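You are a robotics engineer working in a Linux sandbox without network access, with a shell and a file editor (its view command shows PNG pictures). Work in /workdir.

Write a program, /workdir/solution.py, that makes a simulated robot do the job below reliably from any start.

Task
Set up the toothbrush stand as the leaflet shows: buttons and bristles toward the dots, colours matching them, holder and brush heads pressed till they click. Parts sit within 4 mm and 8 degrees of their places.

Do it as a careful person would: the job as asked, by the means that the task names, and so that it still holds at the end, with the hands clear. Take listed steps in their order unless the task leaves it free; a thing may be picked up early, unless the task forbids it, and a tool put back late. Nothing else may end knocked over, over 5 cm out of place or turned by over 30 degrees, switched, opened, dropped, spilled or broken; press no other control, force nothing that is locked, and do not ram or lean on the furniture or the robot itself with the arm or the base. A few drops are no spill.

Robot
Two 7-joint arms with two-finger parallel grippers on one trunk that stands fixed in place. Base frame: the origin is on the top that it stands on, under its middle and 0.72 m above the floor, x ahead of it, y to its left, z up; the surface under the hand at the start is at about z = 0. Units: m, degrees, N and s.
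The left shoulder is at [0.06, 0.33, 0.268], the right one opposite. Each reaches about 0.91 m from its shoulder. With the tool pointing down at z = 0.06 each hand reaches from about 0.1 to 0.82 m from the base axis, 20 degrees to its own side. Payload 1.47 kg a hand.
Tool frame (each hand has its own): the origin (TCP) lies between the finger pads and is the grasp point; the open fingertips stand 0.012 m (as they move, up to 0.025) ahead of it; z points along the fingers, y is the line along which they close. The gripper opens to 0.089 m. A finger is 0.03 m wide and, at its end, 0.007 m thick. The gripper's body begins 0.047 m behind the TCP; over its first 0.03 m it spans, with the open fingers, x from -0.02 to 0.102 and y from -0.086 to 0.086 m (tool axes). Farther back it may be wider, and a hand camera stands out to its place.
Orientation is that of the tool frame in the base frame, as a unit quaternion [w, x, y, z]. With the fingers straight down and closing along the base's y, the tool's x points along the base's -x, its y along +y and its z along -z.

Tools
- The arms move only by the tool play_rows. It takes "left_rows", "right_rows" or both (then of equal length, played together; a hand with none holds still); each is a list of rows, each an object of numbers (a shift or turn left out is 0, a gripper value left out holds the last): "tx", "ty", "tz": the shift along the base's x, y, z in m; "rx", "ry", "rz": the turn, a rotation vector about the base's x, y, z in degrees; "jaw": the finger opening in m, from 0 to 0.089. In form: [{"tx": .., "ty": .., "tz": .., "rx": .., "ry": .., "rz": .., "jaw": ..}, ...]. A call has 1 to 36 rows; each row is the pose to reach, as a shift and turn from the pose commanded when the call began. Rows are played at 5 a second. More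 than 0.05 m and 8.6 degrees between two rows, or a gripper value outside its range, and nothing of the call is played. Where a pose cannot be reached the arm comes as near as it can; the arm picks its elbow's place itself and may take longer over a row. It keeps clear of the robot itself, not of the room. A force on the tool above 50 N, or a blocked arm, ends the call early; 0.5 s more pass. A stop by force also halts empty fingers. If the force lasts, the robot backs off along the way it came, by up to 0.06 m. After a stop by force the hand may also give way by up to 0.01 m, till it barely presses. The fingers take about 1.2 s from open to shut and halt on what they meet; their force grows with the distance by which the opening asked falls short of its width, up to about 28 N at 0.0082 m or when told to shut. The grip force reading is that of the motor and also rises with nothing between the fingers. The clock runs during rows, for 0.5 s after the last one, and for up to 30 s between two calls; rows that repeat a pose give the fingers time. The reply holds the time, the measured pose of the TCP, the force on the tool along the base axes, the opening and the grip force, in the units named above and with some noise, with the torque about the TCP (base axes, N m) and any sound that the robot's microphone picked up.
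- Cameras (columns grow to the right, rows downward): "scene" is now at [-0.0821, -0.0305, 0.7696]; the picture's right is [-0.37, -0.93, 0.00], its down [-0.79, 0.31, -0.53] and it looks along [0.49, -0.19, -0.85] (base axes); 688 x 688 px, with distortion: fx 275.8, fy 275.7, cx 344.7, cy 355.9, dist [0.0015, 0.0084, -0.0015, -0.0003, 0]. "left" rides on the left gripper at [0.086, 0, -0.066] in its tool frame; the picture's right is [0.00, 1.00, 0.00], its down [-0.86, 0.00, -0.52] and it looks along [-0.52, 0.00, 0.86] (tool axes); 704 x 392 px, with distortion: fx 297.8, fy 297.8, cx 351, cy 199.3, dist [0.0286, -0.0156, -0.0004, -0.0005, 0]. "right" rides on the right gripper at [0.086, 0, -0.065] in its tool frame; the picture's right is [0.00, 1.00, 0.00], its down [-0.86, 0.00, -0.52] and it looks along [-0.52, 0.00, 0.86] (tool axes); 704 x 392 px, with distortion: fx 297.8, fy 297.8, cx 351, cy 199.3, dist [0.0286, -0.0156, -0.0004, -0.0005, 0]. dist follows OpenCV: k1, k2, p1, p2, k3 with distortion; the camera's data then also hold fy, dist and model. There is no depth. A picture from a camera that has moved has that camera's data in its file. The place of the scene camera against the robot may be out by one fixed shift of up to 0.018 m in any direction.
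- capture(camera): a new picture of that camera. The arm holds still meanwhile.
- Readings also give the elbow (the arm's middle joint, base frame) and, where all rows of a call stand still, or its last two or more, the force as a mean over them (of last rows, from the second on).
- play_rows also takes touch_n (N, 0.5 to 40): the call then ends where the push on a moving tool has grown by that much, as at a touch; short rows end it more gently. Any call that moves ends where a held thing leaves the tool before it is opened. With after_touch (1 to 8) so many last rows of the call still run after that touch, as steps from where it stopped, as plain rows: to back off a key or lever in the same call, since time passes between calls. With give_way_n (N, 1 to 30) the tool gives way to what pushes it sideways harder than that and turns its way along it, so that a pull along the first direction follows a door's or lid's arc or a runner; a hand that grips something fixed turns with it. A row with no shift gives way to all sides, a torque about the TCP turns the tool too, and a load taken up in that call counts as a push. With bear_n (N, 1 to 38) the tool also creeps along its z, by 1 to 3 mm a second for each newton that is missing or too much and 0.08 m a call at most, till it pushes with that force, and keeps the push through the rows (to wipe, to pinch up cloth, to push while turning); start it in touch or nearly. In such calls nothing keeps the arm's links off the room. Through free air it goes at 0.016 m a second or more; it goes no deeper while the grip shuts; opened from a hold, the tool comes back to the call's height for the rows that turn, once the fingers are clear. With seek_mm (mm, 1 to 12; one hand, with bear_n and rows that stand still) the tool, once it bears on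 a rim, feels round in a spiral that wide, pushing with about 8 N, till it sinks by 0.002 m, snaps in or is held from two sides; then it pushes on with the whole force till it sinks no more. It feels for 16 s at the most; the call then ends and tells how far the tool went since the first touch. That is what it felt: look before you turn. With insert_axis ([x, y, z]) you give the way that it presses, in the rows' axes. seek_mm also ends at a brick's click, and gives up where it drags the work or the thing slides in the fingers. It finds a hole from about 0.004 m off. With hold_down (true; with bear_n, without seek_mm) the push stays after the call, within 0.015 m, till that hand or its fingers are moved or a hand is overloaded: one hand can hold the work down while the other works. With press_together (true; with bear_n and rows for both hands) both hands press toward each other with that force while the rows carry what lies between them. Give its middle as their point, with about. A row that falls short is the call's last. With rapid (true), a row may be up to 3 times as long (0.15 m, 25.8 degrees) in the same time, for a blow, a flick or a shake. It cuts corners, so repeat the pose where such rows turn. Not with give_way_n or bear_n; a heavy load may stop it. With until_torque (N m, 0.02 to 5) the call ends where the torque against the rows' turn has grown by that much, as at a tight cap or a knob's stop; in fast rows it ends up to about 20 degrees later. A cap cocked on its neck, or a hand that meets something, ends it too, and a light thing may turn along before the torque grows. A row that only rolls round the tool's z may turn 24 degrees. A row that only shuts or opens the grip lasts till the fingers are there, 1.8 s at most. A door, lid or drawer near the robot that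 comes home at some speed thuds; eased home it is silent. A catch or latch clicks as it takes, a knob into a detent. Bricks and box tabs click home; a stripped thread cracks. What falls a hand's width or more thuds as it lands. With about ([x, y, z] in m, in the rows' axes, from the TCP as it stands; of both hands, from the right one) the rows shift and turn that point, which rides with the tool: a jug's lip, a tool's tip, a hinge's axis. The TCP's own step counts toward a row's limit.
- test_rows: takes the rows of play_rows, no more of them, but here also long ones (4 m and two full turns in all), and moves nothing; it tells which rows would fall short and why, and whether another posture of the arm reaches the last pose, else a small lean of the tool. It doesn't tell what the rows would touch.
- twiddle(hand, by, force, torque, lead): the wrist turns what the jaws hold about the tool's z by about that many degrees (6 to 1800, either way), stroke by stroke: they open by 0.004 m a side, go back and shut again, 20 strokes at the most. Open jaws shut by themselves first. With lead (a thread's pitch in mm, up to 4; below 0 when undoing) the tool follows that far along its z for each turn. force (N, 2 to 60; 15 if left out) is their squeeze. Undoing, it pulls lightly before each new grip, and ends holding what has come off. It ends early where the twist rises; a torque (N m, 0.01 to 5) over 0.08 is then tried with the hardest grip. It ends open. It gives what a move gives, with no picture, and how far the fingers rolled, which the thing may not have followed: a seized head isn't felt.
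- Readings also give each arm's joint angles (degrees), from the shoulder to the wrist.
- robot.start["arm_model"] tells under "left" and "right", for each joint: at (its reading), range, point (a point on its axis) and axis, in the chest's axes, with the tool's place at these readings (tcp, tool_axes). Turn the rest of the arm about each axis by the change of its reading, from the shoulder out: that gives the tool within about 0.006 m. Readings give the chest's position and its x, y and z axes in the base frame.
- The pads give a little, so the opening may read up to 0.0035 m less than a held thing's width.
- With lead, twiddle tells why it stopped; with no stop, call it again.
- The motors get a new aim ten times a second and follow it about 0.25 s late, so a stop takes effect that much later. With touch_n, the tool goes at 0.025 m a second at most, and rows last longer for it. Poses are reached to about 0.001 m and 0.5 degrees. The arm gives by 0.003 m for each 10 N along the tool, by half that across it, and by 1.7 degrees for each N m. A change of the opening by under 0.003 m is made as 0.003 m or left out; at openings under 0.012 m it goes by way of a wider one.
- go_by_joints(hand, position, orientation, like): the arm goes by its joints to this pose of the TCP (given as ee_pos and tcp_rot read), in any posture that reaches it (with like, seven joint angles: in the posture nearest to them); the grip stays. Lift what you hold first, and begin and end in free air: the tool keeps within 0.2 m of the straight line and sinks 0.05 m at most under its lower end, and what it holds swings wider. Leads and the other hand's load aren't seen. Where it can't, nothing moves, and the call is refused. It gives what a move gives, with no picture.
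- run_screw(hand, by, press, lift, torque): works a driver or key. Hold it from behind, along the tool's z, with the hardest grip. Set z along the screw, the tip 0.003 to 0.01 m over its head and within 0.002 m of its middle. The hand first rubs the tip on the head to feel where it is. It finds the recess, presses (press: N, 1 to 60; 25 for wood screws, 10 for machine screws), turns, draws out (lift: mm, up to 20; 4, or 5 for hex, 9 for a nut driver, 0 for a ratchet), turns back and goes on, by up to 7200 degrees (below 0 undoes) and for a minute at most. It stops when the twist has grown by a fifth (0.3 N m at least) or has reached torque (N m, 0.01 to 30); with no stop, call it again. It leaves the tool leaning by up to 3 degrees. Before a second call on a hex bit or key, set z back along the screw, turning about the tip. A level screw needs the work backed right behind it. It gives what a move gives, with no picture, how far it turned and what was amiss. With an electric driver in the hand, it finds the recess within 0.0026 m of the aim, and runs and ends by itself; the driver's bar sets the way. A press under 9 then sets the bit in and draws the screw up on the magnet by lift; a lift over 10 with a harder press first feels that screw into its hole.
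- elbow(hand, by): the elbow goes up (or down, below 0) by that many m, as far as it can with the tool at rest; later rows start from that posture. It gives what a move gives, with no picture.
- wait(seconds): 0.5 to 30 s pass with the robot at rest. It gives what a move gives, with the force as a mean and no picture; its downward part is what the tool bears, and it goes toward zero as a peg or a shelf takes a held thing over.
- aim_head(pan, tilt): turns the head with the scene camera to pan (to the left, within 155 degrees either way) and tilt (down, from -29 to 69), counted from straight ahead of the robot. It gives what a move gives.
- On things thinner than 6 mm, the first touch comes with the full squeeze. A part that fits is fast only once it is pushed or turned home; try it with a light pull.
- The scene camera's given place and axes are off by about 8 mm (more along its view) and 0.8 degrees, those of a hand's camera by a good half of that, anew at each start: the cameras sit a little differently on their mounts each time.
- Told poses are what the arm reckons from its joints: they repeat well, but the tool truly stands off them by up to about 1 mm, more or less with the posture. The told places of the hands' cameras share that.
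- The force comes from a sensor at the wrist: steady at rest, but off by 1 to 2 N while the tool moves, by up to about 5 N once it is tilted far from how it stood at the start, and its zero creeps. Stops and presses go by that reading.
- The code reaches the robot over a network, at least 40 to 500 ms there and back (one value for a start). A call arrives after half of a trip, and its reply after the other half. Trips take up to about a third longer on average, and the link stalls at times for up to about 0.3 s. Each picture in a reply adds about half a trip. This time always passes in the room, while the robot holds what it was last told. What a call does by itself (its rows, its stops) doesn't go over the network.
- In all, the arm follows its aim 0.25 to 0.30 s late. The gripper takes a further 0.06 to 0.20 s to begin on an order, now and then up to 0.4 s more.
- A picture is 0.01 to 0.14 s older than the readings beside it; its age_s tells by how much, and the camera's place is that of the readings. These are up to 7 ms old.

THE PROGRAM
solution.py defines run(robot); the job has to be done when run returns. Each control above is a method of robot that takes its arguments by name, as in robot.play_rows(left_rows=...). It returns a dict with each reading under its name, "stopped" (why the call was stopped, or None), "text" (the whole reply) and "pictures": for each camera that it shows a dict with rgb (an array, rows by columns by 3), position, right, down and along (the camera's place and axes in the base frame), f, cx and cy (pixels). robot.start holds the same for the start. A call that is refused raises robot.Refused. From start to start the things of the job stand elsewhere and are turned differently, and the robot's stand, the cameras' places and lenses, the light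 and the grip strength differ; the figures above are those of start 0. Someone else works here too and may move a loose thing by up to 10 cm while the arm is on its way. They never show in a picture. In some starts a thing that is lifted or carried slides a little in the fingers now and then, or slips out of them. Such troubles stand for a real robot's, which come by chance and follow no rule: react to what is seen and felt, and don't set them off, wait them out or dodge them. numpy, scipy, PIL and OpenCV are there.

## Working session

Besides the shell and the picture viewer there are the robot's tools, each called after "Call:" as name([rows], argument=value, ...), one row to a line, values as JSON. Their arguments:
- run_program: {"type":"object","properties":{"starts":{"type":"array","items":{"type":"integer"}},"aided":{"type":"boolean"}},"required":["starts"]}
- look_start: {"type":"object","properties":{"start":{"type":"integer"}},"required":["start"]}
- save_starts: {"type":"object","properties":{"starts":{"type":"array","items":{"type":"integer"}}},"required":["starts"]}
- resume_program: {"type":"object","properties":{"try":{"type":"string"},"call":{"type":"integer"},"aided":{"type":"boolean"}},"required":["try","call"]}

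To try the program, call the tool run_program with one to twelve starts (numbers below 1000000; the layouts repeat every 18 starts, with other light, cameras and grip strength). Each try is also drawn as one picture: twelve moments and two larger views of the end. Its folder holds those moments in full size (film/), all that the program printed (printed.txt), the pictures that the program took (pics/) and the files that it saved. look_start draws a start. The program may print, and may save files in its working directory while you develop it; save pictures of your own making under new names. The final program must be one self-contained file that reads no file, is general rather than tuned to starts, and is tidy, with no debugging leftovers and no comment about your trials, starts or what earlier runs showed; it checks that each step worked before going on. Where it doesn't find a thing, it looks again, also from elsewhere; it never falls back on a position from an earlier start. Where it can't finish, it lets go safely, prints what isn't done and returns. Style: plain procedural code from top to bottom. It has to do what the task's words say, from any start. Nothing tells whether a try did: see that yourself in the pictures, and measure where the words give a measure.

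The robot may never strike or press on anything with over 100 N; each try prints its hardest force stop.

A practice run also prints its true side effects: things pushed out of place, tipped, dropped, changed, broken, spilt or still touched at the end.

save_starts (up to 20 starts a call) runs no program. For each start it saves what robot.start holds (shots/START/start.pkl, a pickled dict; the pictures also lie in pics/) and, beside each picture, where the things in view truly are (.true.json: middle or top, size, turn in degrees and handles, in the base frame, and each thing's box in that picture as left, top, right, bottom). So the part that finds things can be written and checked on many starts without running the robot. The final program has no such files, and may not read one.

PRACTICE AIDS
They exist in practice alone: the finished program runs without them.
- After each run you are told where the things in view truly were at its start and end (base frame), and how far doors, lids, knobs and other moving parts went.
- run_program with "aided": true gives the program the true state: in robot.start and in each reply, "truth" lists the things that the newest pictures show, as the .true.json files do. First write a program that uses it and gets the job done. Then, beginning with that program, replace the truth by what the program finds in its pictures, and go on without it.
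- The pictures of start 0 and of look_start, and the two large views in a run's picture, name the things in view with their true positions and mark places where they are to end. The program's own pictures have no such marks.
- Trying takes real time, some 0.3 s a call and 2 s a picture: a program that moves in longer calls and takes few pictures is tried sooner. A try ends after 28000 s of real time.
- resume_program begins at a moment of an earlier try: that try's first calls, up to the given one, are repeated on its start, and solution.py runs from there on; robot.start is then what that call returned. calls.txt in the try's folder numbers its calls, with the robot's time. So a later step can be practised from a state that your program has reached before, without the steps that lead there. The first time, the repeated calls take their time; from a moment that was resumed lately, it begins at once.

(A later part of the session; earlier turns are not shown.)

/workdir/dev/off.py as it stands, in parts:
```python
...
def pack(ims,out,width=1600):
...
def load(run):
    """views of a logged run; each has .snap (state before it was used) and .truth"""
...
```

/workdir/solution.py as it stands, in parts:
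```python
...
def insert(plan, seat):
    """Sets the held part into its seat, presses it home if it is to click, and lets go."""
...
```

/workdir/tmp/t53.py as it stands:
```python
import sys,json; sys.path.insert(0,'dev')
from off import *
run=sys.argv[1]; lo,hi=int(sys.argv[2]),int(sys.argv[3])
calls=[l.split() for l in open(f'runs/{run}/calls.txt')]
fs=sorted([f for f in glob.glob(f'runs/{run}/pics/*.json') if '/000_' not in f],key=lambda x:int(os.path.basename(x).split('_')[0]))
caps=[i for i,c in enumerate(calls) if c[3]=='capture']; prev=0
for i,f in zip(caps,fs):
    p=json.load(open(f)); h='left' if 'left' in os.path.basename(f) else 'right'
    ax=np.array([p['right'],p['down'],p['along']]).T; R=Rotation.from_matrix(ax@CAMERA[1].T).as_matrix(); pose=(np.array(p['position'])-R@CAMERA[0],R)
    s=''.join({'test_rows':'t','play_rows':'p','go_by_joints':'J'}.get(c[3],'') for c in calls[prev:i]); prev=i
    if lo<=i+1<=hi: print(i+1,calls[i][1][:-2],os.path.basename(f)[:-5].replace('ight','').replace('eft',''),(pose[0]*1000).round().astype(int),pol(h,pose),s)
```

View /workdir/tmp/a.png

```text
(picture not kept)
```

View /workdir/runs/029_start170/film.png

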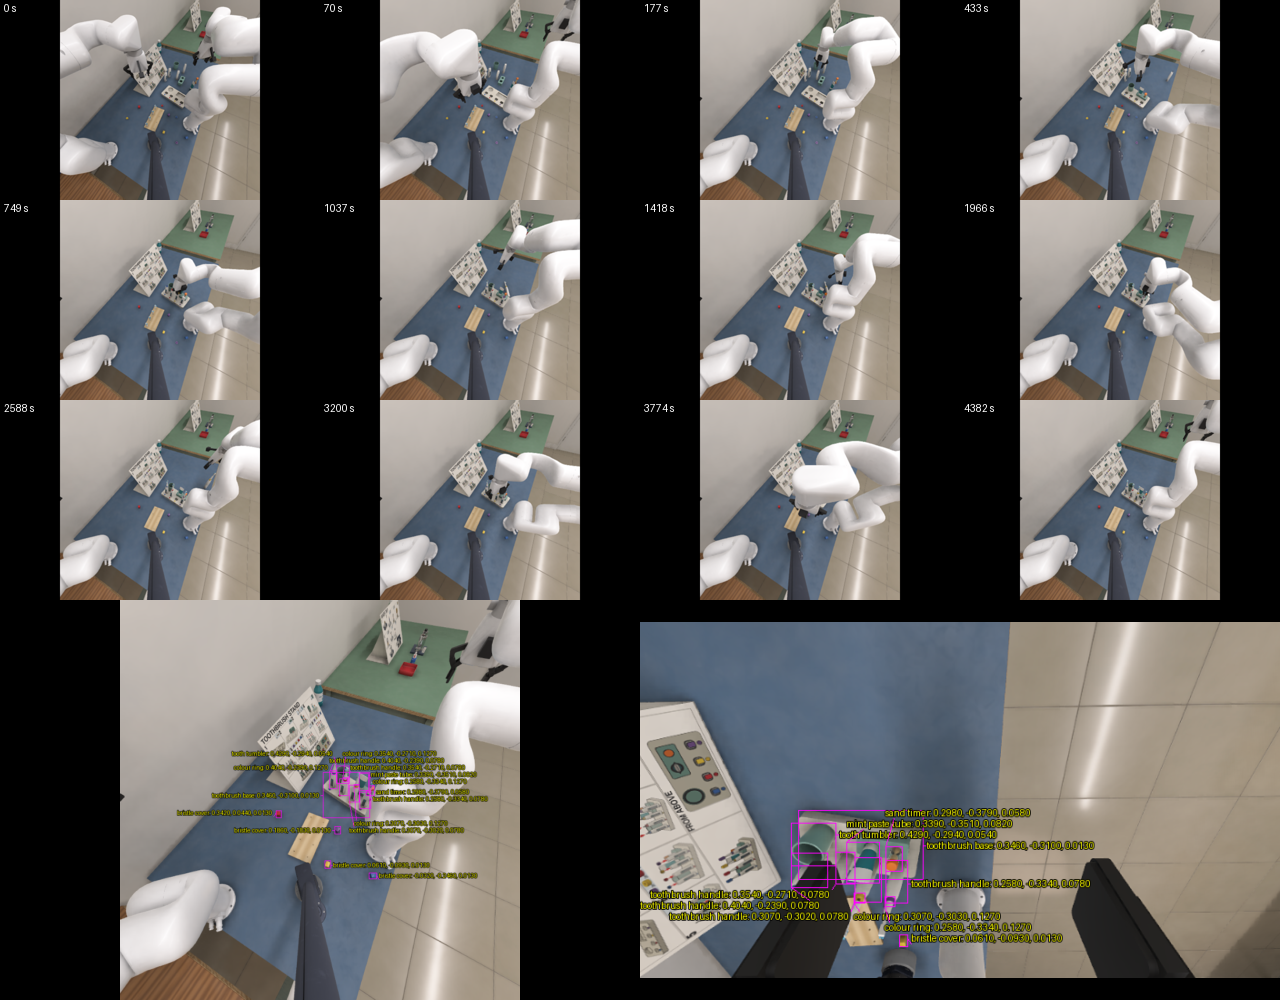

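```bash
cd /workdir; grep -n "^def " solution.py | sed -n 1,200p; grep -n "doesn't click" solution.py
```

```text
35:def turn(axis, degrees):
39:def mm(*values):
43:def put(pose, points):
48:def chain(a, b):
52:def invert(pose):
56:def shifted(pose, shift):
60:def nudged(pose, step):
65:def angle_between(a, b):
69:def heading(vector):
73:def upright(pose):
77:def levelled(pose):
82:def distance(a, b):
87:def rounded(z, a, b, r, x=0, y=0, bulge=1):
94:def solid(colours, *sections):
101:def round_solid(colours, *sections):
106:def mark(colours, section, facing=LEVEL):
111:def disc(colours, z, r, x=0, y=0):
115:def solids(shape):
119:def outside_by(piece, points):
124:def corners(thing):
167:def new_thing(name, pose):
171:def named(name):
175:def loose(name):
179:def middle(thing):
183:def resting(name, side, leans=np.arange(-12, 12.1, 0.5)):
191:def on_side(*rolls):
201:def fallen_poses(name):
205:def leaning_poses(name):
209:def box_corners(low, high):
213:def fingertip(opening):
218:def finger_boxes(opening):
243:def hue_tables():
257:def table_colour(rgb):
264:def likeness(view, pixels, colours):
279:def camera_pose(view):
283:def project(view, points):
296:def sample(image, places):
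301:def new_view(hand, picture, position, opening):
316:def mask_fingers(view):
327:def behind(piece, eye, points):
335:def in_the_way(view, thing):
354:def in_sight(view, thing, points):
363:def outlines(view, thing, others):
392:def find_edges(view, piece, spots, normals, reach):
421:def measure(view, thing, others, reach):
432:def lever(pose, points, rates):
437:def robust_step(rates, miss, weight, slack, pull, scale):
446:def riders(thing):
451:def place(thing, pose):
459:def fit(views, thing, slack, reaches=(6, 3, 2), axes=None):
481:def refit(views, thing, slack, least, shifts=()):
494:def share_in_view(view, thing):
498:def best_views(views, thing, count):
504:def calibrate(views, things, reaches):
531:def colour_map(views, colours, points):
544:def without_known(view):
558:def level_grid(centre, radius, cell, z):
564:def likely_spots(views, thing, rest, centre, radius, count):
589:def overlaps(thing):
595:def judged(views, thing, match, handicap=0.0):
605:def search(views, painted, name, rest, centre, radius, count):
618:def propped(views, flat):
636:def other_hand(hand):
640:def hands_in_order():
644:def tool(yaw, tilt=0):
649:def reading(hand):
654:def opening(hand):
658:def joints(hand):
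662:def wrist_offset(hand, pose):
666:def to_polar(hand, pose):
672:def from_polar(hand, radius, bearing, twist, z, tilt=0):
676:def station(hand, radius, outward, twist, z, tilt=0):
681:def drawn_in(hand, pose):
688:def line(start, goal, step=0.045):
696:def rows_for(hand, poses, jaw, longest_turn):
709:def reachable(hand, poses, jaw):
717:def arrive(hand, reply, goal):
728:def play(hand, poses, jaw=None, **options):
742:def move(hand, goal, step=0.045, **options):
747:def rise(hand, height, step=0.01):
751:def set_jaw(hand, width):
755:def go_by_joints(hand, pose):
767:def look(hand):
774:def surface(shape):
796:def obstacles(*leave_out):
800:def hand_bulk(*openings):
805:def load_bulk(part, grip):
809:def clearance(points, pose, bulk):
820:def lowest(pose, boxes):
824:def height_of(pose, bulk):
828:def arm_line(hand, pose):
841:def forearm_room(arm):
851:def arm_room(hand, pose):
862:def elbow_at_risk(hand, pose):
871:def room_gauge(hand, start, bulk, leave_out):
878:def routes(hand, start, goal, bulk, leave_out, twist=180):
906:def outline(way, count):
911:def present_bulk(hand, jaw):
915:def free_way(hand, goal, jaw, further=()):
921:def past_the_tumbler(hand, way, jaw):
944:def get_clear(hand):
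963:def follow(hand, poses, jaw):
974:def travel(hand, goal, jaw=None):
994:def park(hand):
1009:def use(hand):
1032:def view_pose(point, yaw, tilt, gap):
1038:def views_from(hand, poses, most=99):
1052:def views_round(point, most=3):
1063:def table_views(hand, stations, higher=0):
1067:def table_middle():
1071:def find_base(views):
1085:def find_leaflet(views):
1100:def find_wall(views):
1111:def missing():
1115:def places_for(name, centre, radius, fallen):
1126:def find_things(views, centre, radius, fallen, least):
1144:def face_head(views, head):
1156:def face_heads(views):
1168:def face_covers(views):
1178:def face_handles(views):
1193:def plain_views(views, thing, share):
1199:def review(views):
1207:def follow_base(views):
1222:def account_for_things(views, point):
1237:def look_again(point):
1243:def survey():
1298:def lean(axes):
1303:def new_grasp(axes, height, width, aside=0, doubt=0, sink=8):
1307:def rough_grasps(part):
1322:def grasps_on(part, rough=False):
1332:def grasp_pose(part, grasp, later_up):
1344:def fits_round(part, pose, width):
1348:def standoff(part, pose):
1353:def strain(hand, pose):
1371:def crowding(points, pose, width):
1385:def alike(a, b):
1389:def pose_cost(hand, points, pose, width):
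1398:def easy_to_take(part, points, rough):
1404:def options(hand, part, goals, rough=False):
1433:def first_that_works(plans, lift):
1457:def seat_pose(seat):
1462:def seat_goals(seat):
1467:def direct_plan(seat, dearest):
1479:def free_spots(part, hands, count):
1497:def standing_goals(part, hand, seat):
1511:def lying_goals(part, hand, rest):
1524:def parking(part, rest, hand, seat=None):
1528:def stable_poses(part):
1535:def relay_plan(parts, seat=None):
1550:def neighbours(parts, seated):
1561:def blockers(parts, seated):
1569:def clearing_plan(things):
1573:def helping_plan(seat, last_resort):
1582:def hemmed_in(steps):
1600:def gripping(hand):
1604:def take(plan):
1635:def see_grip(view):
1653:def release(hand):
1660:def line_up(hand, goal):
1672:def lower(hand, home, force):
1683:def set_down(hand, goal):
1694:def put_aside(hand):
1708:def see_seat(view, seat):
1719:def insert(plan, seat):
1763:def let_go():
1785:def relay(plan):
1792:def make_room(steps):
1807:def fill(seat):
1838:def leaflet_steps():
1857:def locked(seat):
1862:def inspect(seats):
1880:def build(steps):
1895:def retire():
1906:def begin(robot):
1920:def run(robot):
1753:        raise Trouble("the %s doesn't click" % part.name)
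```

```bash
cd /workdir; sed -n 1598,1931p solution.py
```

```text
def gripping(hand):
    return state.held is not None and opening(hand) > state.squeeze + 0.002


def take(plan):
    """Picks a part up as planned, after a close look at it."""
    hand, part = plan.hand, plan.part
    state.failed += [plan.pick, plan.place]
    travel(hand, shifted(plan.pick, UP * standoff(part, plan.pick)), plan.width + PLAY)
    view, yaw_slack = look(hand), 0 if upright(part.pose) and LIKE_TURNS.get(part.kind) is ANY_YAW else 10
    if not (refit([view], part, (4, 4, 0.2, 0, 0, yaw_slack), FOUND, ROUND_ABOUT)
            or abs(part.pose[1][2, 2]) < 0.999 and refit([view], part, (4, 4, 1.5, 4, 4, 10), FOUND, ROUND_ABOUT)):
        if part.host is None:
            state.things.remove(part)
        raise Trouble("the %s is not where it was" % part.name)
    if part.kind == "head" and upright(part.pose) and face_head([view], part):
        raise Trouble("the head faces another way than it seemed")
    pick = chain(part.pose, plan.grasp)
    move(hand, shifted(pick, UP * standoff(part, pick)))
    if not move(hand, pick, 0.005, touch_n=5) and distance(reading(hand)[0], pick[0]) > 0.002:
        raise Trouble("the fingers did not get down to the %s" % part.name)
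    narrowest = min([width / 1000 for _, width, _ in GRASPS[part.kind]] + [plan.width - 0.003] * plan.rough)
    state.squeeze = max(narrowest - SQUEEZE, 0)
    set_jaw(hand, state.squeeze)
    least, most = (narrowest, plan.width + 0.006) if plan.rough else (plan.width, plan.width)
    if not least - 0.005 < opening(hand) < most + 0.003:
        raise Trouble("the fingers missed the %s" % part.name)
    grip = chain(invert(reading(hand)), part.pose)
    state.held, state.grip = part, (grip[0] * [1, 0, 1], grip[1])
    if part.host:
        part.host = part.seat.part = None
    rise(hand, LIFT, 0.006)
    see_grip(look(hand))


def see_grip(view):
    """Measures how the held part sits between the fingers. It slides most readily along them."""
    part, axes = state.held, view.tool[1]
    if not gripping(view.hand):
        raise Trouble("the %s slipped out of the fingers" % part.name)
    part.pose = before = chain(view.tool, state.grip)
    best = max(fit([view], part, (0.3, 0.3, 0.3, 0.1, 0.15, 0.1), (3, 2, 2), axes), 0.33), part.pose
    searches = [(0.87, 0.08, (0.5, 0.4, 4, 0.1, 0.3, 0.1), [0])]
    if part.kind != "cover":        # too little shows of a cover to tell a turn from a shift
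        searches.append((0.46, 0.25, (3, 0.4, 4, 0.3, 5, 0.3), [-9, -3, 3, 9]))
    for enough, doubt, slack, across in searches:
        for slide in [mm(x, 0, z) for x in across for z in range(-18, 25, 6) if best[0] < enough]:
            part.pose = shifted(before, axes @ slide)
            best = max(best, (fit([view], part, slack, (8, 4, 2, 2), axes) - doubt, part.pose), key=lambda trial: trial[0])
    part.pose = best[1]
    state.grip = chain(invert(view.tool), part.pose)


def release(hand):
    part = state.held
    set_jaw(hand, opening(hand) + PLAY)
    state.held = None
    rise(hand, standoff(part, reading(hand)))


def line_up(hand, goal):
    """Comes down to a pose, and makes up for the arm's own error by its reading."""
    miss, aim = np.zeros(3), goal
    for _ in range(3):
        aim = shifted(aim, miss * 0.8)
        play(hand, line(state.aim[hand], shifted(aim, UP * 0.008), 0.004))
        arrived = move(hand, aim, 0.003, touch_n=4)
        miss = (goal[0] - reading(hand)[0]) * [1, 1, 0]
        if not arrived or np.linalg.norm(miss) < 0.00045:
            return


def lower(hand, home, force):
    """Lowers the hand till it is held up with this force; gives how far above home it ends."""
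    for _ in range(2):
        before = reading(hand)[0][2]
        goal = np.r_[state.aim[hand][0][:2], home[0][2] - 0.003 - 0.0004 * force], state.aim[hand][1]
        move(hand, goal, 0.0015, touch_n=force)
        if reading(hand)[0][2] < home[0][2] + 0.001 or reading(hand)[0][2] > before - 0.001:
            break
    return reading(hand)[0][2] - home[0][2]


def set_down(hand, goal):
    """Stands or lays the held part on the table."""
    travel(hand, shifted(chain(goal, invert(state.grip)), UP * LIFT))
    see_grip(look(hand))
    home = chain(goal, invert(state.grip))
    move(hand, shifted(home, UP * 0.015), 0.005, touch_n=4)
    lower(hand, shifted(home, -UP * 0.02), 3)
    state.held.pose = goal
    release(hand)


def put_aside(hand):
    """Sets the held part on any free spot that suits the way it is held."""
    part, points = state.held, obstacles(state.held)
    part.pose = chain(reading(hand), state.grip)
    for rest in stable_poses(part):
        goals = [(cost + pose_cost(hand, points, chain(goal, invert(state.grip)), opening(hand)), goal)
                 for goal, cost in parking(part, rest, hand)]
        for cost, goal in sorted(goals, key=lambda entry: entry[0])[:12]:
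            place_at = chain(goal, invert(state.grip))
            if cost < np.inf and free_way(hand, shifted(place_at, UP * LIFT), None, [place_at]):
                return set_down(hand, goal)
    raise Trouble("there is no room for the %s" % part.name)


def see_seat(view, seat):
    """Brings the poses of the base and of the handle under a seat up to date."""
    base = named("base")[0]
    place(base, levelled(base.pose))
    if not refit([view], base, (1.5, 1.5, 0.5, 0.1, 0.1, 0.3), 0.3, ROUND_ABOUT[:1]):
        raise Trouble("the base is not where it was")
    for handle in named("handle"):
        if seat.host.part in [handle] + riders(handle):
            refit([view], handle, (0.5, 0.5, 0.1, 0.15, 0.15, 0), 0.2)


def insert(plan, seat):
    """Sets the held part into its seat, presses it home if it is to click, and lets go."""
    hand, part = plan.hand, plan.part
    yaw = heading((seat_pose(seat)[1].T @ plan.goal[1])[:, 0])
    if LIKE_TURNS.get(part.kind) is ANY_YAW:
        yaw = heading((seat_pose(seat)[1].T @ plan.place[1] @ state.grip[1])[:, 0])

    def seated():
        return chain(seat_pose(seat), (np.zeros(3), turn("z", yaw)))

    def home(lift=0.0):
        return shifted(chain(seated(), invert(state.grip)), UP * lift)

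    travel(hand, home(seat.depth + LIFT + 0.006))
    for across in SEARCH_STEPS:
        move(hand, home(seat.depth + HOVER), 0.005, touch_n=4)
        view = look(hand)
        see_grip(view)
        see_seat(view, seat)
        if seat.latch and distance(home()[0], chain(seated(), plan.grasp)[0]) > 0.008:
            raise Trouble("the %s has slid too far in the fingers to be pressed" % part.name)
        line_up(hand, shifted(home(seat.depth + 0.002), home()[1] @ mm(*across, 0) * [1, 1, 0]))
        left = lower(hand, home(), 5)
        if seat.latch + 0.004 < left < seat.depth - 0.004:
            left = lower(hand, home(), 9)
        if left < seat.latch + 0.004:
            break
    else:
        raise Trouble("the %s doesn't go into its seat" % part.name)
    state.heard = ""
    for force in (22, 28, 34) if seat.latch else ():
        if "snap" not in state.heard:
            lower(hand, home(), force)
    if seat.latch and "snap" not in state.heard:
        raise Trouble("the %s doesn't click" % part.name)
    part.pose = seated()
    release(hand)
    if not refit([look(hand)], part, (0.5, 0.5, 1, 0.3, 0.3, 0), 0.25) and not seat.latch:
        state.things.remove(part)
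        raise Trouble("the %s did not stay in its seat" % part.name)
    seat.part, seat.seen, part.seat, part.host = part, True, seat, seat.host.part
    del state.failed[-2:]


def let_go():
    """Frees the working hand; gives the place where something may have been left."""
    hand = state.hand
    if gripping(hand):
        rise(hand, 0.04)
        try:
            put_aside(hand)
            return reading(hand)[0]
        except Trouble as trouble:
            print(trouble)
    if gripping(hand):
        lower(hand, (reading(hand)[0] * [1, 1, 0], LEVEL), 3)
    if state.held:
        state.things.remove(state.held)
    state.held = None
    set_jaw(hand, opening(hand) + PLAY)
    rise(hand, 0.06)
    return reading(hand)[0]


# ---------------------------------------------------------------- the job

def relay(plan):
    take(plan)
    set_down(plan.hand, plan.goal)
    del state.failed[-2:]
    look_again(plan.goal[0])


def make_room(steps):
    """Moves the parts that the growing stand would shut in to free spots while that can be done."""
    moved = []
    for _ in range(5):
        try:
            plan = clearing_plan([part for part in hemmed_in(steps) if part not in moved])
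            if plan is None:
                return
            relay(plan)
            moved.append(plan.part)
        except Trouble as trouble:
            print(trouble)
            look_again(let_go())


def fill(seat):
    """Gets a part into a seat, by way of a free spot where it has fallen over or is hard to take.
    After every third failure its nearest neighbour is moved away, which opens up other grasps."""
    moves = failures = 0
    for _ in range(11):
        try:
            if not loose(seat.name):
                look_again(table_middle())
            if not loose(seat.name):
                return
            if failures == 3:
                failures, plan = 0, clearing_plan(neighbours(loose(seat.name), False))
                if plan:
                    relay(plan)
                    continue
            plan = direct_plan(seat, 7 if moves == 0 else np.inf)
            if plan:
                take(plan)
                return insert(plan, seat)
            moves += 1
            plan = helping_plan(seat, moves > 1)
            if plan:
                relay(plan)
            elif moves > 1:
                return
        except Trouble as trouble:
            print(trouble)
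            failures += 1
            look_again(let_go())


def leaflet_steps():
    """The seats to be filled, step by step: each has its mouth on its host, its depth and its latch's travel (mm)."""
    def seat(name, host, mouth, depth, latch=0):
        return Record(name=name, host=host, mouth=mm(*mouth), depth=depth / 1000, latch=latch / 1000,
                      part=None, seen=False)

    base = Record(part=named("base")[0])
    holder = seat("holder", base, (50, 31, 26), 14, 7.5)
    handles = [seat("handle", base, (x, -28, 26), 18) for x in DOTS.values()]
    heads = [seat("head", handle, (0, 0, 140), 17, 7) for handle in handles]
    return [[holder],
            [seat("timer", holder, (28, 0, 36), 28), seat("tube", holder, (-22, 0, 36), 22)],
            [seat("tumbler", base, (-78, 31, 26), 10)],
            handles,
            [seat(colour + " ring", handle, (0, 0, 140), 25) for colour, handle in zip(DOTS, handles)],
            heads,
            [seat(colour + " cover", head, (0, -3.5, 68), 24) for colour, head in zip(DOTS, heads)]]


def locked(seat):
    """A ring can't leave its handle once a head has been pressed on over it."""
    return seat.part.kind == "ring" and any(thing.kind == "head" for thing in riders(seat.host.part))


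def inspect(seats):
    """Looks round the stand. A part that doesn't show in its seat, and turns up elsewhere, has to be fitted again."""
    centre = named("base")[0].pose[0]
    views = views_round(centre + UP * 0.06)
    follow_base(views)
    for seat in [seat for seat in seats if seat.part and not locked(seat)]:
        near = plain_views(views, seat.part, 0.3)
        seat.seen = not near or any(refit([view], seat.part, (0.3, 0.3, 0.3, 0.1, 0.1, 0), 0.25) for view in near)
    doubtful = [seat for seat in seats if seat.part and not seat.seen]
    state.things = [thing for thing in state.things if all(thing is not seat.part for seat in doubtful)]
    account_for_things(views, centre)
    for seat in doubtful:
        if seat.name in missing():
            state.things.append(seat.part)
        else:
            seat.part = None


def build(steps):
    """Works on the first unfinished step till there is none, or till one has failed three times."""
    tries = [0] * len(steps)
    while True:
        number = next((k for k, step in enumerate(steps) if any(seat.part is None for seat in step)), None)
        if number is None or tries[number] == 3:
            return
        tries[number] += 1
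        make_room(steps)
        for seat in steps[number]:
            if seat.part is None:
                fill(seat)
        inspect(sum(steps, []))


def retire():
    """Leaves the hands empty and clear of the stand."""
    try:
        if state.held:
            let_go()
        park(state.hand)
    except Trouble as trouble:
        print(trouble)
        rise(state.hand, 0.08)


def begin(robot):
    state.robot, state.reply, state.heard = robot, robot.start, ""
    state.aim = {hand: reading(hand) for hand in HANDS}
    state.mount = {hand: CAMERA for hand in HANDS}
    state.tables = {hand: [] for hand in HANDS}
    state.white = {hand: np.full(3, 200, np.float32) for hand in HANDS}
    state.main = state.hand = "left" if robot.start["head pan, tilt"][0] > 0 else "right"
    state.held = state.grip = state.wall = None
    state.failed = []
    state.bare = np.zeros(TABLE_GRID.shape[:2], bool)
    state.things = [new_thing("post", STANDING)]
    state.things += [new_thing("pedestal", (SHOULDER[hand] * [1, 1, 0], LEVEL)) for hand in HANDS]


def run(robot):
    begin(robot)
    steps = []
    try:
        survey()
        steps = leaflet_steps()
        build(steps)
    except Exception as trouble:
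        print("The work can't go on:", trouble)
    retire()
    undone = [seat.name for step in steps for seat in step if not (seat.part and seat.seen)] if steps else ["everything"]
    print("Not done: " + ", ".join(undone) if undone else "The toothbrush stand is set up.")
```

```bash
cd /workdir; sed -n 1,12p runs/029_start170/calls.txt | cut -c1-250; python tmp/t53.py 029_start170 450 1300
```

```text
1 0.1 s test_rows
2 0.3 s test_rows
3 5.9 s play_rows
4 7.5 s play_rows
5 7.6 s test_rows
6 9.4 s play_rows
7 11.5 s go_by_joints
8 13.3 s play_rows
9 13.4 s capture
10 13.5 s test_rows
11 16.5 s play_rows
12 17.3 s go_by_joints
456 712 505_r [ 354 -269  179] [ 30  12  18 202   0] ppppppppp
465 722 514_r [272 169  56] [ 54  67   6 180   0] tttpJpJp
470 729 519_r [272 168  56] [ 54  67   6 181   0] pppp
478 740 527_r [ 306 -302  191] [ 25   7  19 177   0] tpJpJpp
484 752 534_r [ 306 -301  179] [ 25   7  18 177   0] ppppp
497 768 547_r [ -36 -164   59] [ 19 120   6  27 -12] tttpJpJpJpJp
502 775 552_r [ -38 -164   59] [ 19 120   6  27 -12] pppp
511 787 561_r [ 259 -338  193] [ 20  -2  19  96 -12] tppJpJpp
517 799 568_r [ 259 -338  183] [ 20  -2  18  96 -12] ppppp
521 803 572_r [ 320 -394  288] [ 27 -14  29  75 -15] tpp
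526 811 577_r [ 430 -334  288] [ 37  -1  29 162 -15] tpJp
531 818 582_r [ 370 -225  288] [ 33  19  29 246 -15] tpJp
540 831 592_r [154  20 113] [ 36  75  11 154   0] tttpJpJp
545 840 597_r [153  20  85] [ 36  75   9 155   0] pppp
551 850 603_r [ 404 -237  211] [ 36  15  21 108   0] tpppp
559 866 611_r [ 403 -237  226] [ 36  15  23 108   0] ppppppp
567 876 620_r [197 -18 113] [ 34  66  11 163   0] tttppJp
572 885 625_r [196 -17  85] [ 34  66   8 163   0] pppp
578 895 631_r [ 354 -269  212] [ 30  12  21 112   0] tpppp
589 916 642_r [ 362 -267  236] [ 31  12  24 112  -1] pppppppppp
596 925 650_r [240 -54 112] [ 33  57  11 173  -1] tttppp
601 934 655_r [239 -54  84] [ 33  57   8 172  -1] pppp
607 943 661_r [ 307 -301  212] [ 25   7  21 117  -1] tpppp
622 977 677_r [ 453 -465   86] [ 42 -19   9 270   0] pppppppppttpJp
632 995 687_r [ 398 -535  227] [ 40 -31  23  73 -15] pppptppJp
636 1001 691_r [ 523 -522  228] [ 50 -23  23 161 -15] tpp
640 1007 695_r [ 509 -398  228] [ 45  -9  23 247 -15] tpp
649 1047 705_r [285 -87 116] [ 33  47  12 182 -12] tttpJpJp
654 1056 710_r [284 -87  87] [ 33  47   9 182 -12] pppp
660 1066 716_r [ 309 -304  213] [ 25   6  21 106 -12] tpJpp
675 1093 732_r [ 317 -551   79] [ 34 -41   8 278 -12] pppppppttpJpJp
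685 1113 742_r [ 240 -594  227] [ 32 -56  23  74 -15] ppppptppp
690 1120 747_r [ 360 -628  228] [ 42 -45  23 161 -15] tpJp
695 1127 752_r [ 394 -509  228] [ 38 -28  23 247 -15] tpJp
702 1140 759_r [ 315 -555  105] [ 34 -41  10  90   0] tttpJp
707 1149 764_r [ 315 -554   77] [ 34 -41   8  90   0] pppp
715 1166 773_r [ 306 -302  211] [ 25   7  21 296   0] tpJpJpp
730 1195 788_r [ 404 -600   77] [ 44 -38   8  90   0] pppppppttpJpJp
739 1209 797_r [ 331 -646  227] [ 42 -49  23  73 -15] ppppptpp
743 1215 802_r [ 451 -674  227] [ 52 -41  23 161 -15] tpp
747 1221 806_r [ 480 -554  227] [ 48 -28  23 247 -15] tpp
753 1228 812_r [ 401 -605  107] [ 44 -39  11 264  12] tttpp
758 1237 817_r [ 402 -605   78] [ 44 -39   8 264  12] pppp
764 1247 823_r [ 303 -296  213] [ 25   8  21 125  12] tpJpp
777 1271 836_r [ 311 -558   79] [ 34 -42   8 262  12] pppppppttpJp
788 1291 848_r [ 233 -599  227] [ 32 -57  23  74 -15] ppppptppJp
793 1298 853_r [ 352 -636  228] [ 42 -46  23 161 -15] tpJp
798 1305 858_r [ 388 -517  228] [ 38 -30  23 246 -15] tpJp
805 1318 865_r [ 317 -551  107] [ 34 -41  11  98  12] tttpJp
810 1328 870_r [ 317 -551   79] [ 34 -41   8  98  12] pppp
818 1345 879_r [ 309 -306  212] [ 25   6  21 286  12] tpJpJpp
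836 1379 897_r [ 407 -596   79] [ 44 -37   8  96  12] pppppppppppttppJp
845 1393 906_r [ 333 -643  227] [ 42 -49  23  73 -15] ppppptpp
849 1399 910_r [ 455 -669  228] [ 52 -41  23 161 -15] tpp
853 1404 914_r [ 481 -548  227] [ 47 -27  23 247 -15] tpp
859 1412 920_r [ 404 -600  109] [ 44 -38  11 257  24] tttpp
864 1421 926_r [ 405 -600   79] [ 44 -38   8 257  24] pppp
870 1431 932_r [ 305 -300  214] [ 25   7  21 133  24] tpJpp
883 1455 945_r [ 313 -555   80] [ 34 -42   8 253  24] pppppppttpJp
894 1476 956_r [ 236 -597  228] [ 32 -57  23  74 -15] ppppptppJp
899 1483 961_r [ 355 -632  228] [ 42 -46  23 161 -15] tpJp
904 1490 966_r [ 391 -513  228] [ 38 -29  23 246 -15] tpJp
911 1502 974_r [ 309 -559  108] [ 34 -43  11  82 -12] tttpJp
916 1511 979_r [ 310 -558   78] [ 34 -42   8  81 -12] pppp
923 1526 986_r [ 303 -297  213] [ 25   8  21 306 -12] tppJpp
930 1541 993_r [ 404 -601   93] [ 44 -38   9  80 -18] pttppp
939 1556 1002_r [ 325 -651  228] [ 42 -51  23  73 -15] ppppptpp
943 1562 1006_r [ 445 -680  227] [ 52 -42  23 161 -15] tpp
948 1569 1011_r [ 475 -560  228] [ 47 -29  23 247 -15] tpJp
955 1604 1019_r [ 390 -644   57] [ 46 -44   6 304 -62] tttpJp
960 1611 1024_r [ 390 -644   57] [ 46 -44   6 304 -62] pppp
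965 1619 1029_r [ 469 -649   69] [ 52 -38   7 201  30] tpJp
975 1639 1039_r [ 374 -690  227] [ 48 -49  23  73 -15] ppppptpJp
980 1645 1044_r [ 494 -720  228] [ 58 -42  23 161 -15] tpJp
985 1652 1049_r [ 525 -599  228] [ 54 -30  23 248 -15] tpJp
992 1663 1056_r [ 449 -646  109] [ 50 -39  11 105 -24] tttpJp
997 1672 1061_r [ 449 -646   80] [ 50 -39   8 106 -24] pppp
1003 1682 1068_r [ 307 -302  214] [ 25   6  21  92 -24] tpppp
1024 1717 1089_r [ 316 -554   80] [ 34 -41   8 286 -24] pppppppppppttpJpJpJp
1035 1737 1100_r [ 234 -597  228] [ 32 -57  23  74 -15] ppppptppJp
1040 1744 1105_r [ 353 -633  227] [ 42 -46  23 161 -15] tpJp
1045 1751 1110_r [ 389 -515  228] [ 38 -29  23 247 -15] tpJp
1052 1765 1117_r [ 313 -555  109] [ 34 -42  11 107  24] tttpJp
1057 1774 1123_r [ 313 -554   79] [ 34 -41   8 107  24] pppp
1065 1791 1131_r [ 307 -303  214] [ 25   6  21 273  24] tppJppp
1081 1824 1147_r [ 406 -598   80] [ 44 -38   8 103  24] pppppppppttpppp
1091 1840 1157_r [ 331 -645  227] [ 42 -49  23  73 -15] ppppptpJp
1095 1845 1161_r [ 452 -673  228] [ 52 -41  23 161 -15] tpp
1099 1851 1165_r [ 480 -553  227] [ 48 -28  23 247 -15] tpp
1105 1863 1171_r [ 404 -602  109] [ 44 -38  11  77 -24] tttpp
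1110 1872 1177_r [ 404 -602   80] [ 44 -38   8  77 -24] pppp
1117 1886 1184_r [ 305 -300  214] [ 25   7  21 313 -24] tppJpp
1124 1901 1191_r [ 495 -614   71] [ 52 -33   7  80 -20] pttppp
1134 1915 1201_r [ 425 -666  227] [ 50 -43  23  72 -15] ppppptpJp
1138 1921 1205_r [ 548 -684  228] [ 60 -36  23 161 -15] tpp
1142 1926 1209_r [ 566 -561  228] [ 56 -25  23 248 -15] tpp
1148 1933 1215_r [ 497 -612  105] [ 52 -33  10 270   0] tttpp
1153 1942 1220_r [ 497 -613   77] [ 52 -33   8 271   0] pppp
1159 1951 1226_r [ 257 -332  212] [ 20  -1  21 124   0] tpJpp
1169 1970 1237_r [ 256 -333  225] [ 20  -1  22 124   0] ppppppppp
1174 1976 1242_r [ 321 -395  288] [ 27 -14  29  75 -15] tpJp
1179 1983 1247_r [ 430 -334  288] [ 37  -1  29 161 -15] tpJp
1184 1990 1252_r [ 370 -225  288] [ 33  19  29 246 -15] tpJp
1191 2026 1259_r [ 383 -449   78] [ 34 -20   8 183  31] tttpJp
1199 2042 1267_r [ 316 -519  227] [ 32 -36  23  74 -15] pppptpp
1204 2049 1272_r [ 440 -511  228] [ 42 -25  23 161 -15] tpJp
1209 2056 1277_r [ 433 -387  227] [ 38  -9  23 246 -15] tpJp
1215 2088 1284_r [ 452 -469   63] [ 42 -19   6 185  -1] tttpp
1220 2096 1289_r [ 452 -469   63] [ 42 -20   6 185  -1] pppp
1225 2103 1294_r [ 493 -578   58] [ 50 -30   6 303  -6] tpJp
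1235 2123 1304_r [ 424 -658  227] [ 49 -42  23  73 -15] ppppptppp
1239 2129 1308_r [ 547 -674  227] [ 60 -35  23 161 -15] tpp
1244 2136 1313_r [ 563 -550  228] [ 55 -24  23 248 -15] tpJp
1251 2162 1320_r [ 351 -445   74] [ 31 -22   7 188  30] tttpJp
1258 2174 1327_r [ 292 -511  228] [ 29 -38  23  74 -15] pptpJp
1263 2181 1332_r [ 416 -503  228] [ 40 -26  23 161 -15] tpJp
1268 2188 1337_r [ 409 -380  228] [ 35  -8  23 246 -15] tpJp
1274 2203 1344_r [ 494 -653   66] [ 54 -37   7 116 -30] tttpp
1279 2211 1349_r [ 496 -651   61] [ 54 -36   6 115 -30] pppp
1284 2220 1354_r [ 353 -660  118] [ 44 -48  12 138  60] tppp
1293 2237 1363_r [ 279 -680  227] [ 41 -58  23  73 -15] ppppptpp
1298 2244 1368_r [ 394 -725  228] [ 52 -50  23 161 -15] tpJp
```

```bash
cd /workdir; cat > tmp/t63.py <<'E'
import sys,json; sys.path.insert(0,'dev')
from off import *
ims=[]
for n in sys.argv[1:]:
    f=glob.glob(f'runs/029_start170/pics/{n}_*.json')[0]
    p=json.load(open(f)); im=cv2.imread(f[:-5]+'.png'); ax=np.array([p['right'],p['down'],p['along']])
    c=np.array([.307,-.302,.15]); l=(c-p['position'])@ax.T; uv=l[:2]/l[2]*p['f']+[p['cx'],p['cy']]
    r=int(.055*p['f']/l[2]); M=np.array([[190/r,0,198-uv[0]*190/r],[0,190/r,190-uv[1]*190/r]])
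    T=cv2.warpAffine(im,M,(396,380),flags=cv2.INTER_CUBIC); cv2.putText(T,n,(4,18),0,.6,(0,255,255),2); ims.append(T)
pack(ims,'tmp/b.png')
E
python tmp/t63.py 527 534 572 577 582 631 661 716 773 823 1242 1252; grep -n "class\|def handle\|\"handle\"\|\"head\"" solution.py | head -40
```

```text
14:class Record:
21:class Trouble(Exception):
153:    "handle": [solid("white", *[(z, 14.6 * size, 12.1 * size, 99, 0, 0, 1.5)
157:    "head": [round_solid("white", (0, 7.45), (14.8, 6.55), (38, 3.35)), round_solid("white", (38, 3.35), (47.5, 2.7)),
197:         "tumbler": on_side(0) + UPSIDE_DOWN, "handle": on_side(0, 90, 180, 270), "head": on_side(0, 90, 180, 270),
527:TRIAL_TURNS = {"base": [0, 180], "holder": [0, 180], "handle": range(0, 360, 60), "head": range(0, 360, 90),
1019:WANTED = {"rack": 1, "holder": 1, "tumbler": 1, "tube": 1, "timer": 1, "handle": 4, "head": 4,
1117:    carriers = named("rack") * (name.split()[-1] in ("ring", "head"))
1158:    for head in [head for head in loose("head") if upright(head.pose)]:
1180:    for handle in loose("handle"):
1259:    calibrate(views, [thing for thing in state.things if thing.kind in ("base", "rack", "holder", "handle")], (3, 2))
1273:    "handle": [((0, 180), 23.7, 82), ((90, 270), 28.7, 82)],
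1275:    "head": [((0, 90, 180, 270), 10.8, 22)],
1281:                   "tube": [(52, 0, 48)], "handle": [(82, 0, 48)], "head": [(22, 0, 48)]}
1283:FALLEN_GRASPS = {"cover": [9], "tube": [52, 30, 8], "timer": [33, 8], "tumbler": [34, 14], "handle": [82, 50, 20],
1284:                 "head": [22, 6]}
1285:SHORT = ("holder", "timer", "tumbler", "ring", "cover", "head")
1318:            for aside in (0, 11, -11) if part.kind in ("cover", "head") else (0,):
1555:    kinds = ("tube", "timer", "tumbler", "handle") if seated else GRASPS
1615:    if part.kind == "head" and upright(part.pose) and face_head([view], part):
1714:    for handle in named("handle"):
1846:    handles = [seat("handle", base, (x, -28, 26), 18) for x in DOTS.values()]
1847:    heads = [seat("head", handle, (0, 0, 140), 17, 7) for handle in handles]
1859:    return seat.part.kind == "ring" and any(thing.kind == "head" for thing in riders(seat.host.part))
```

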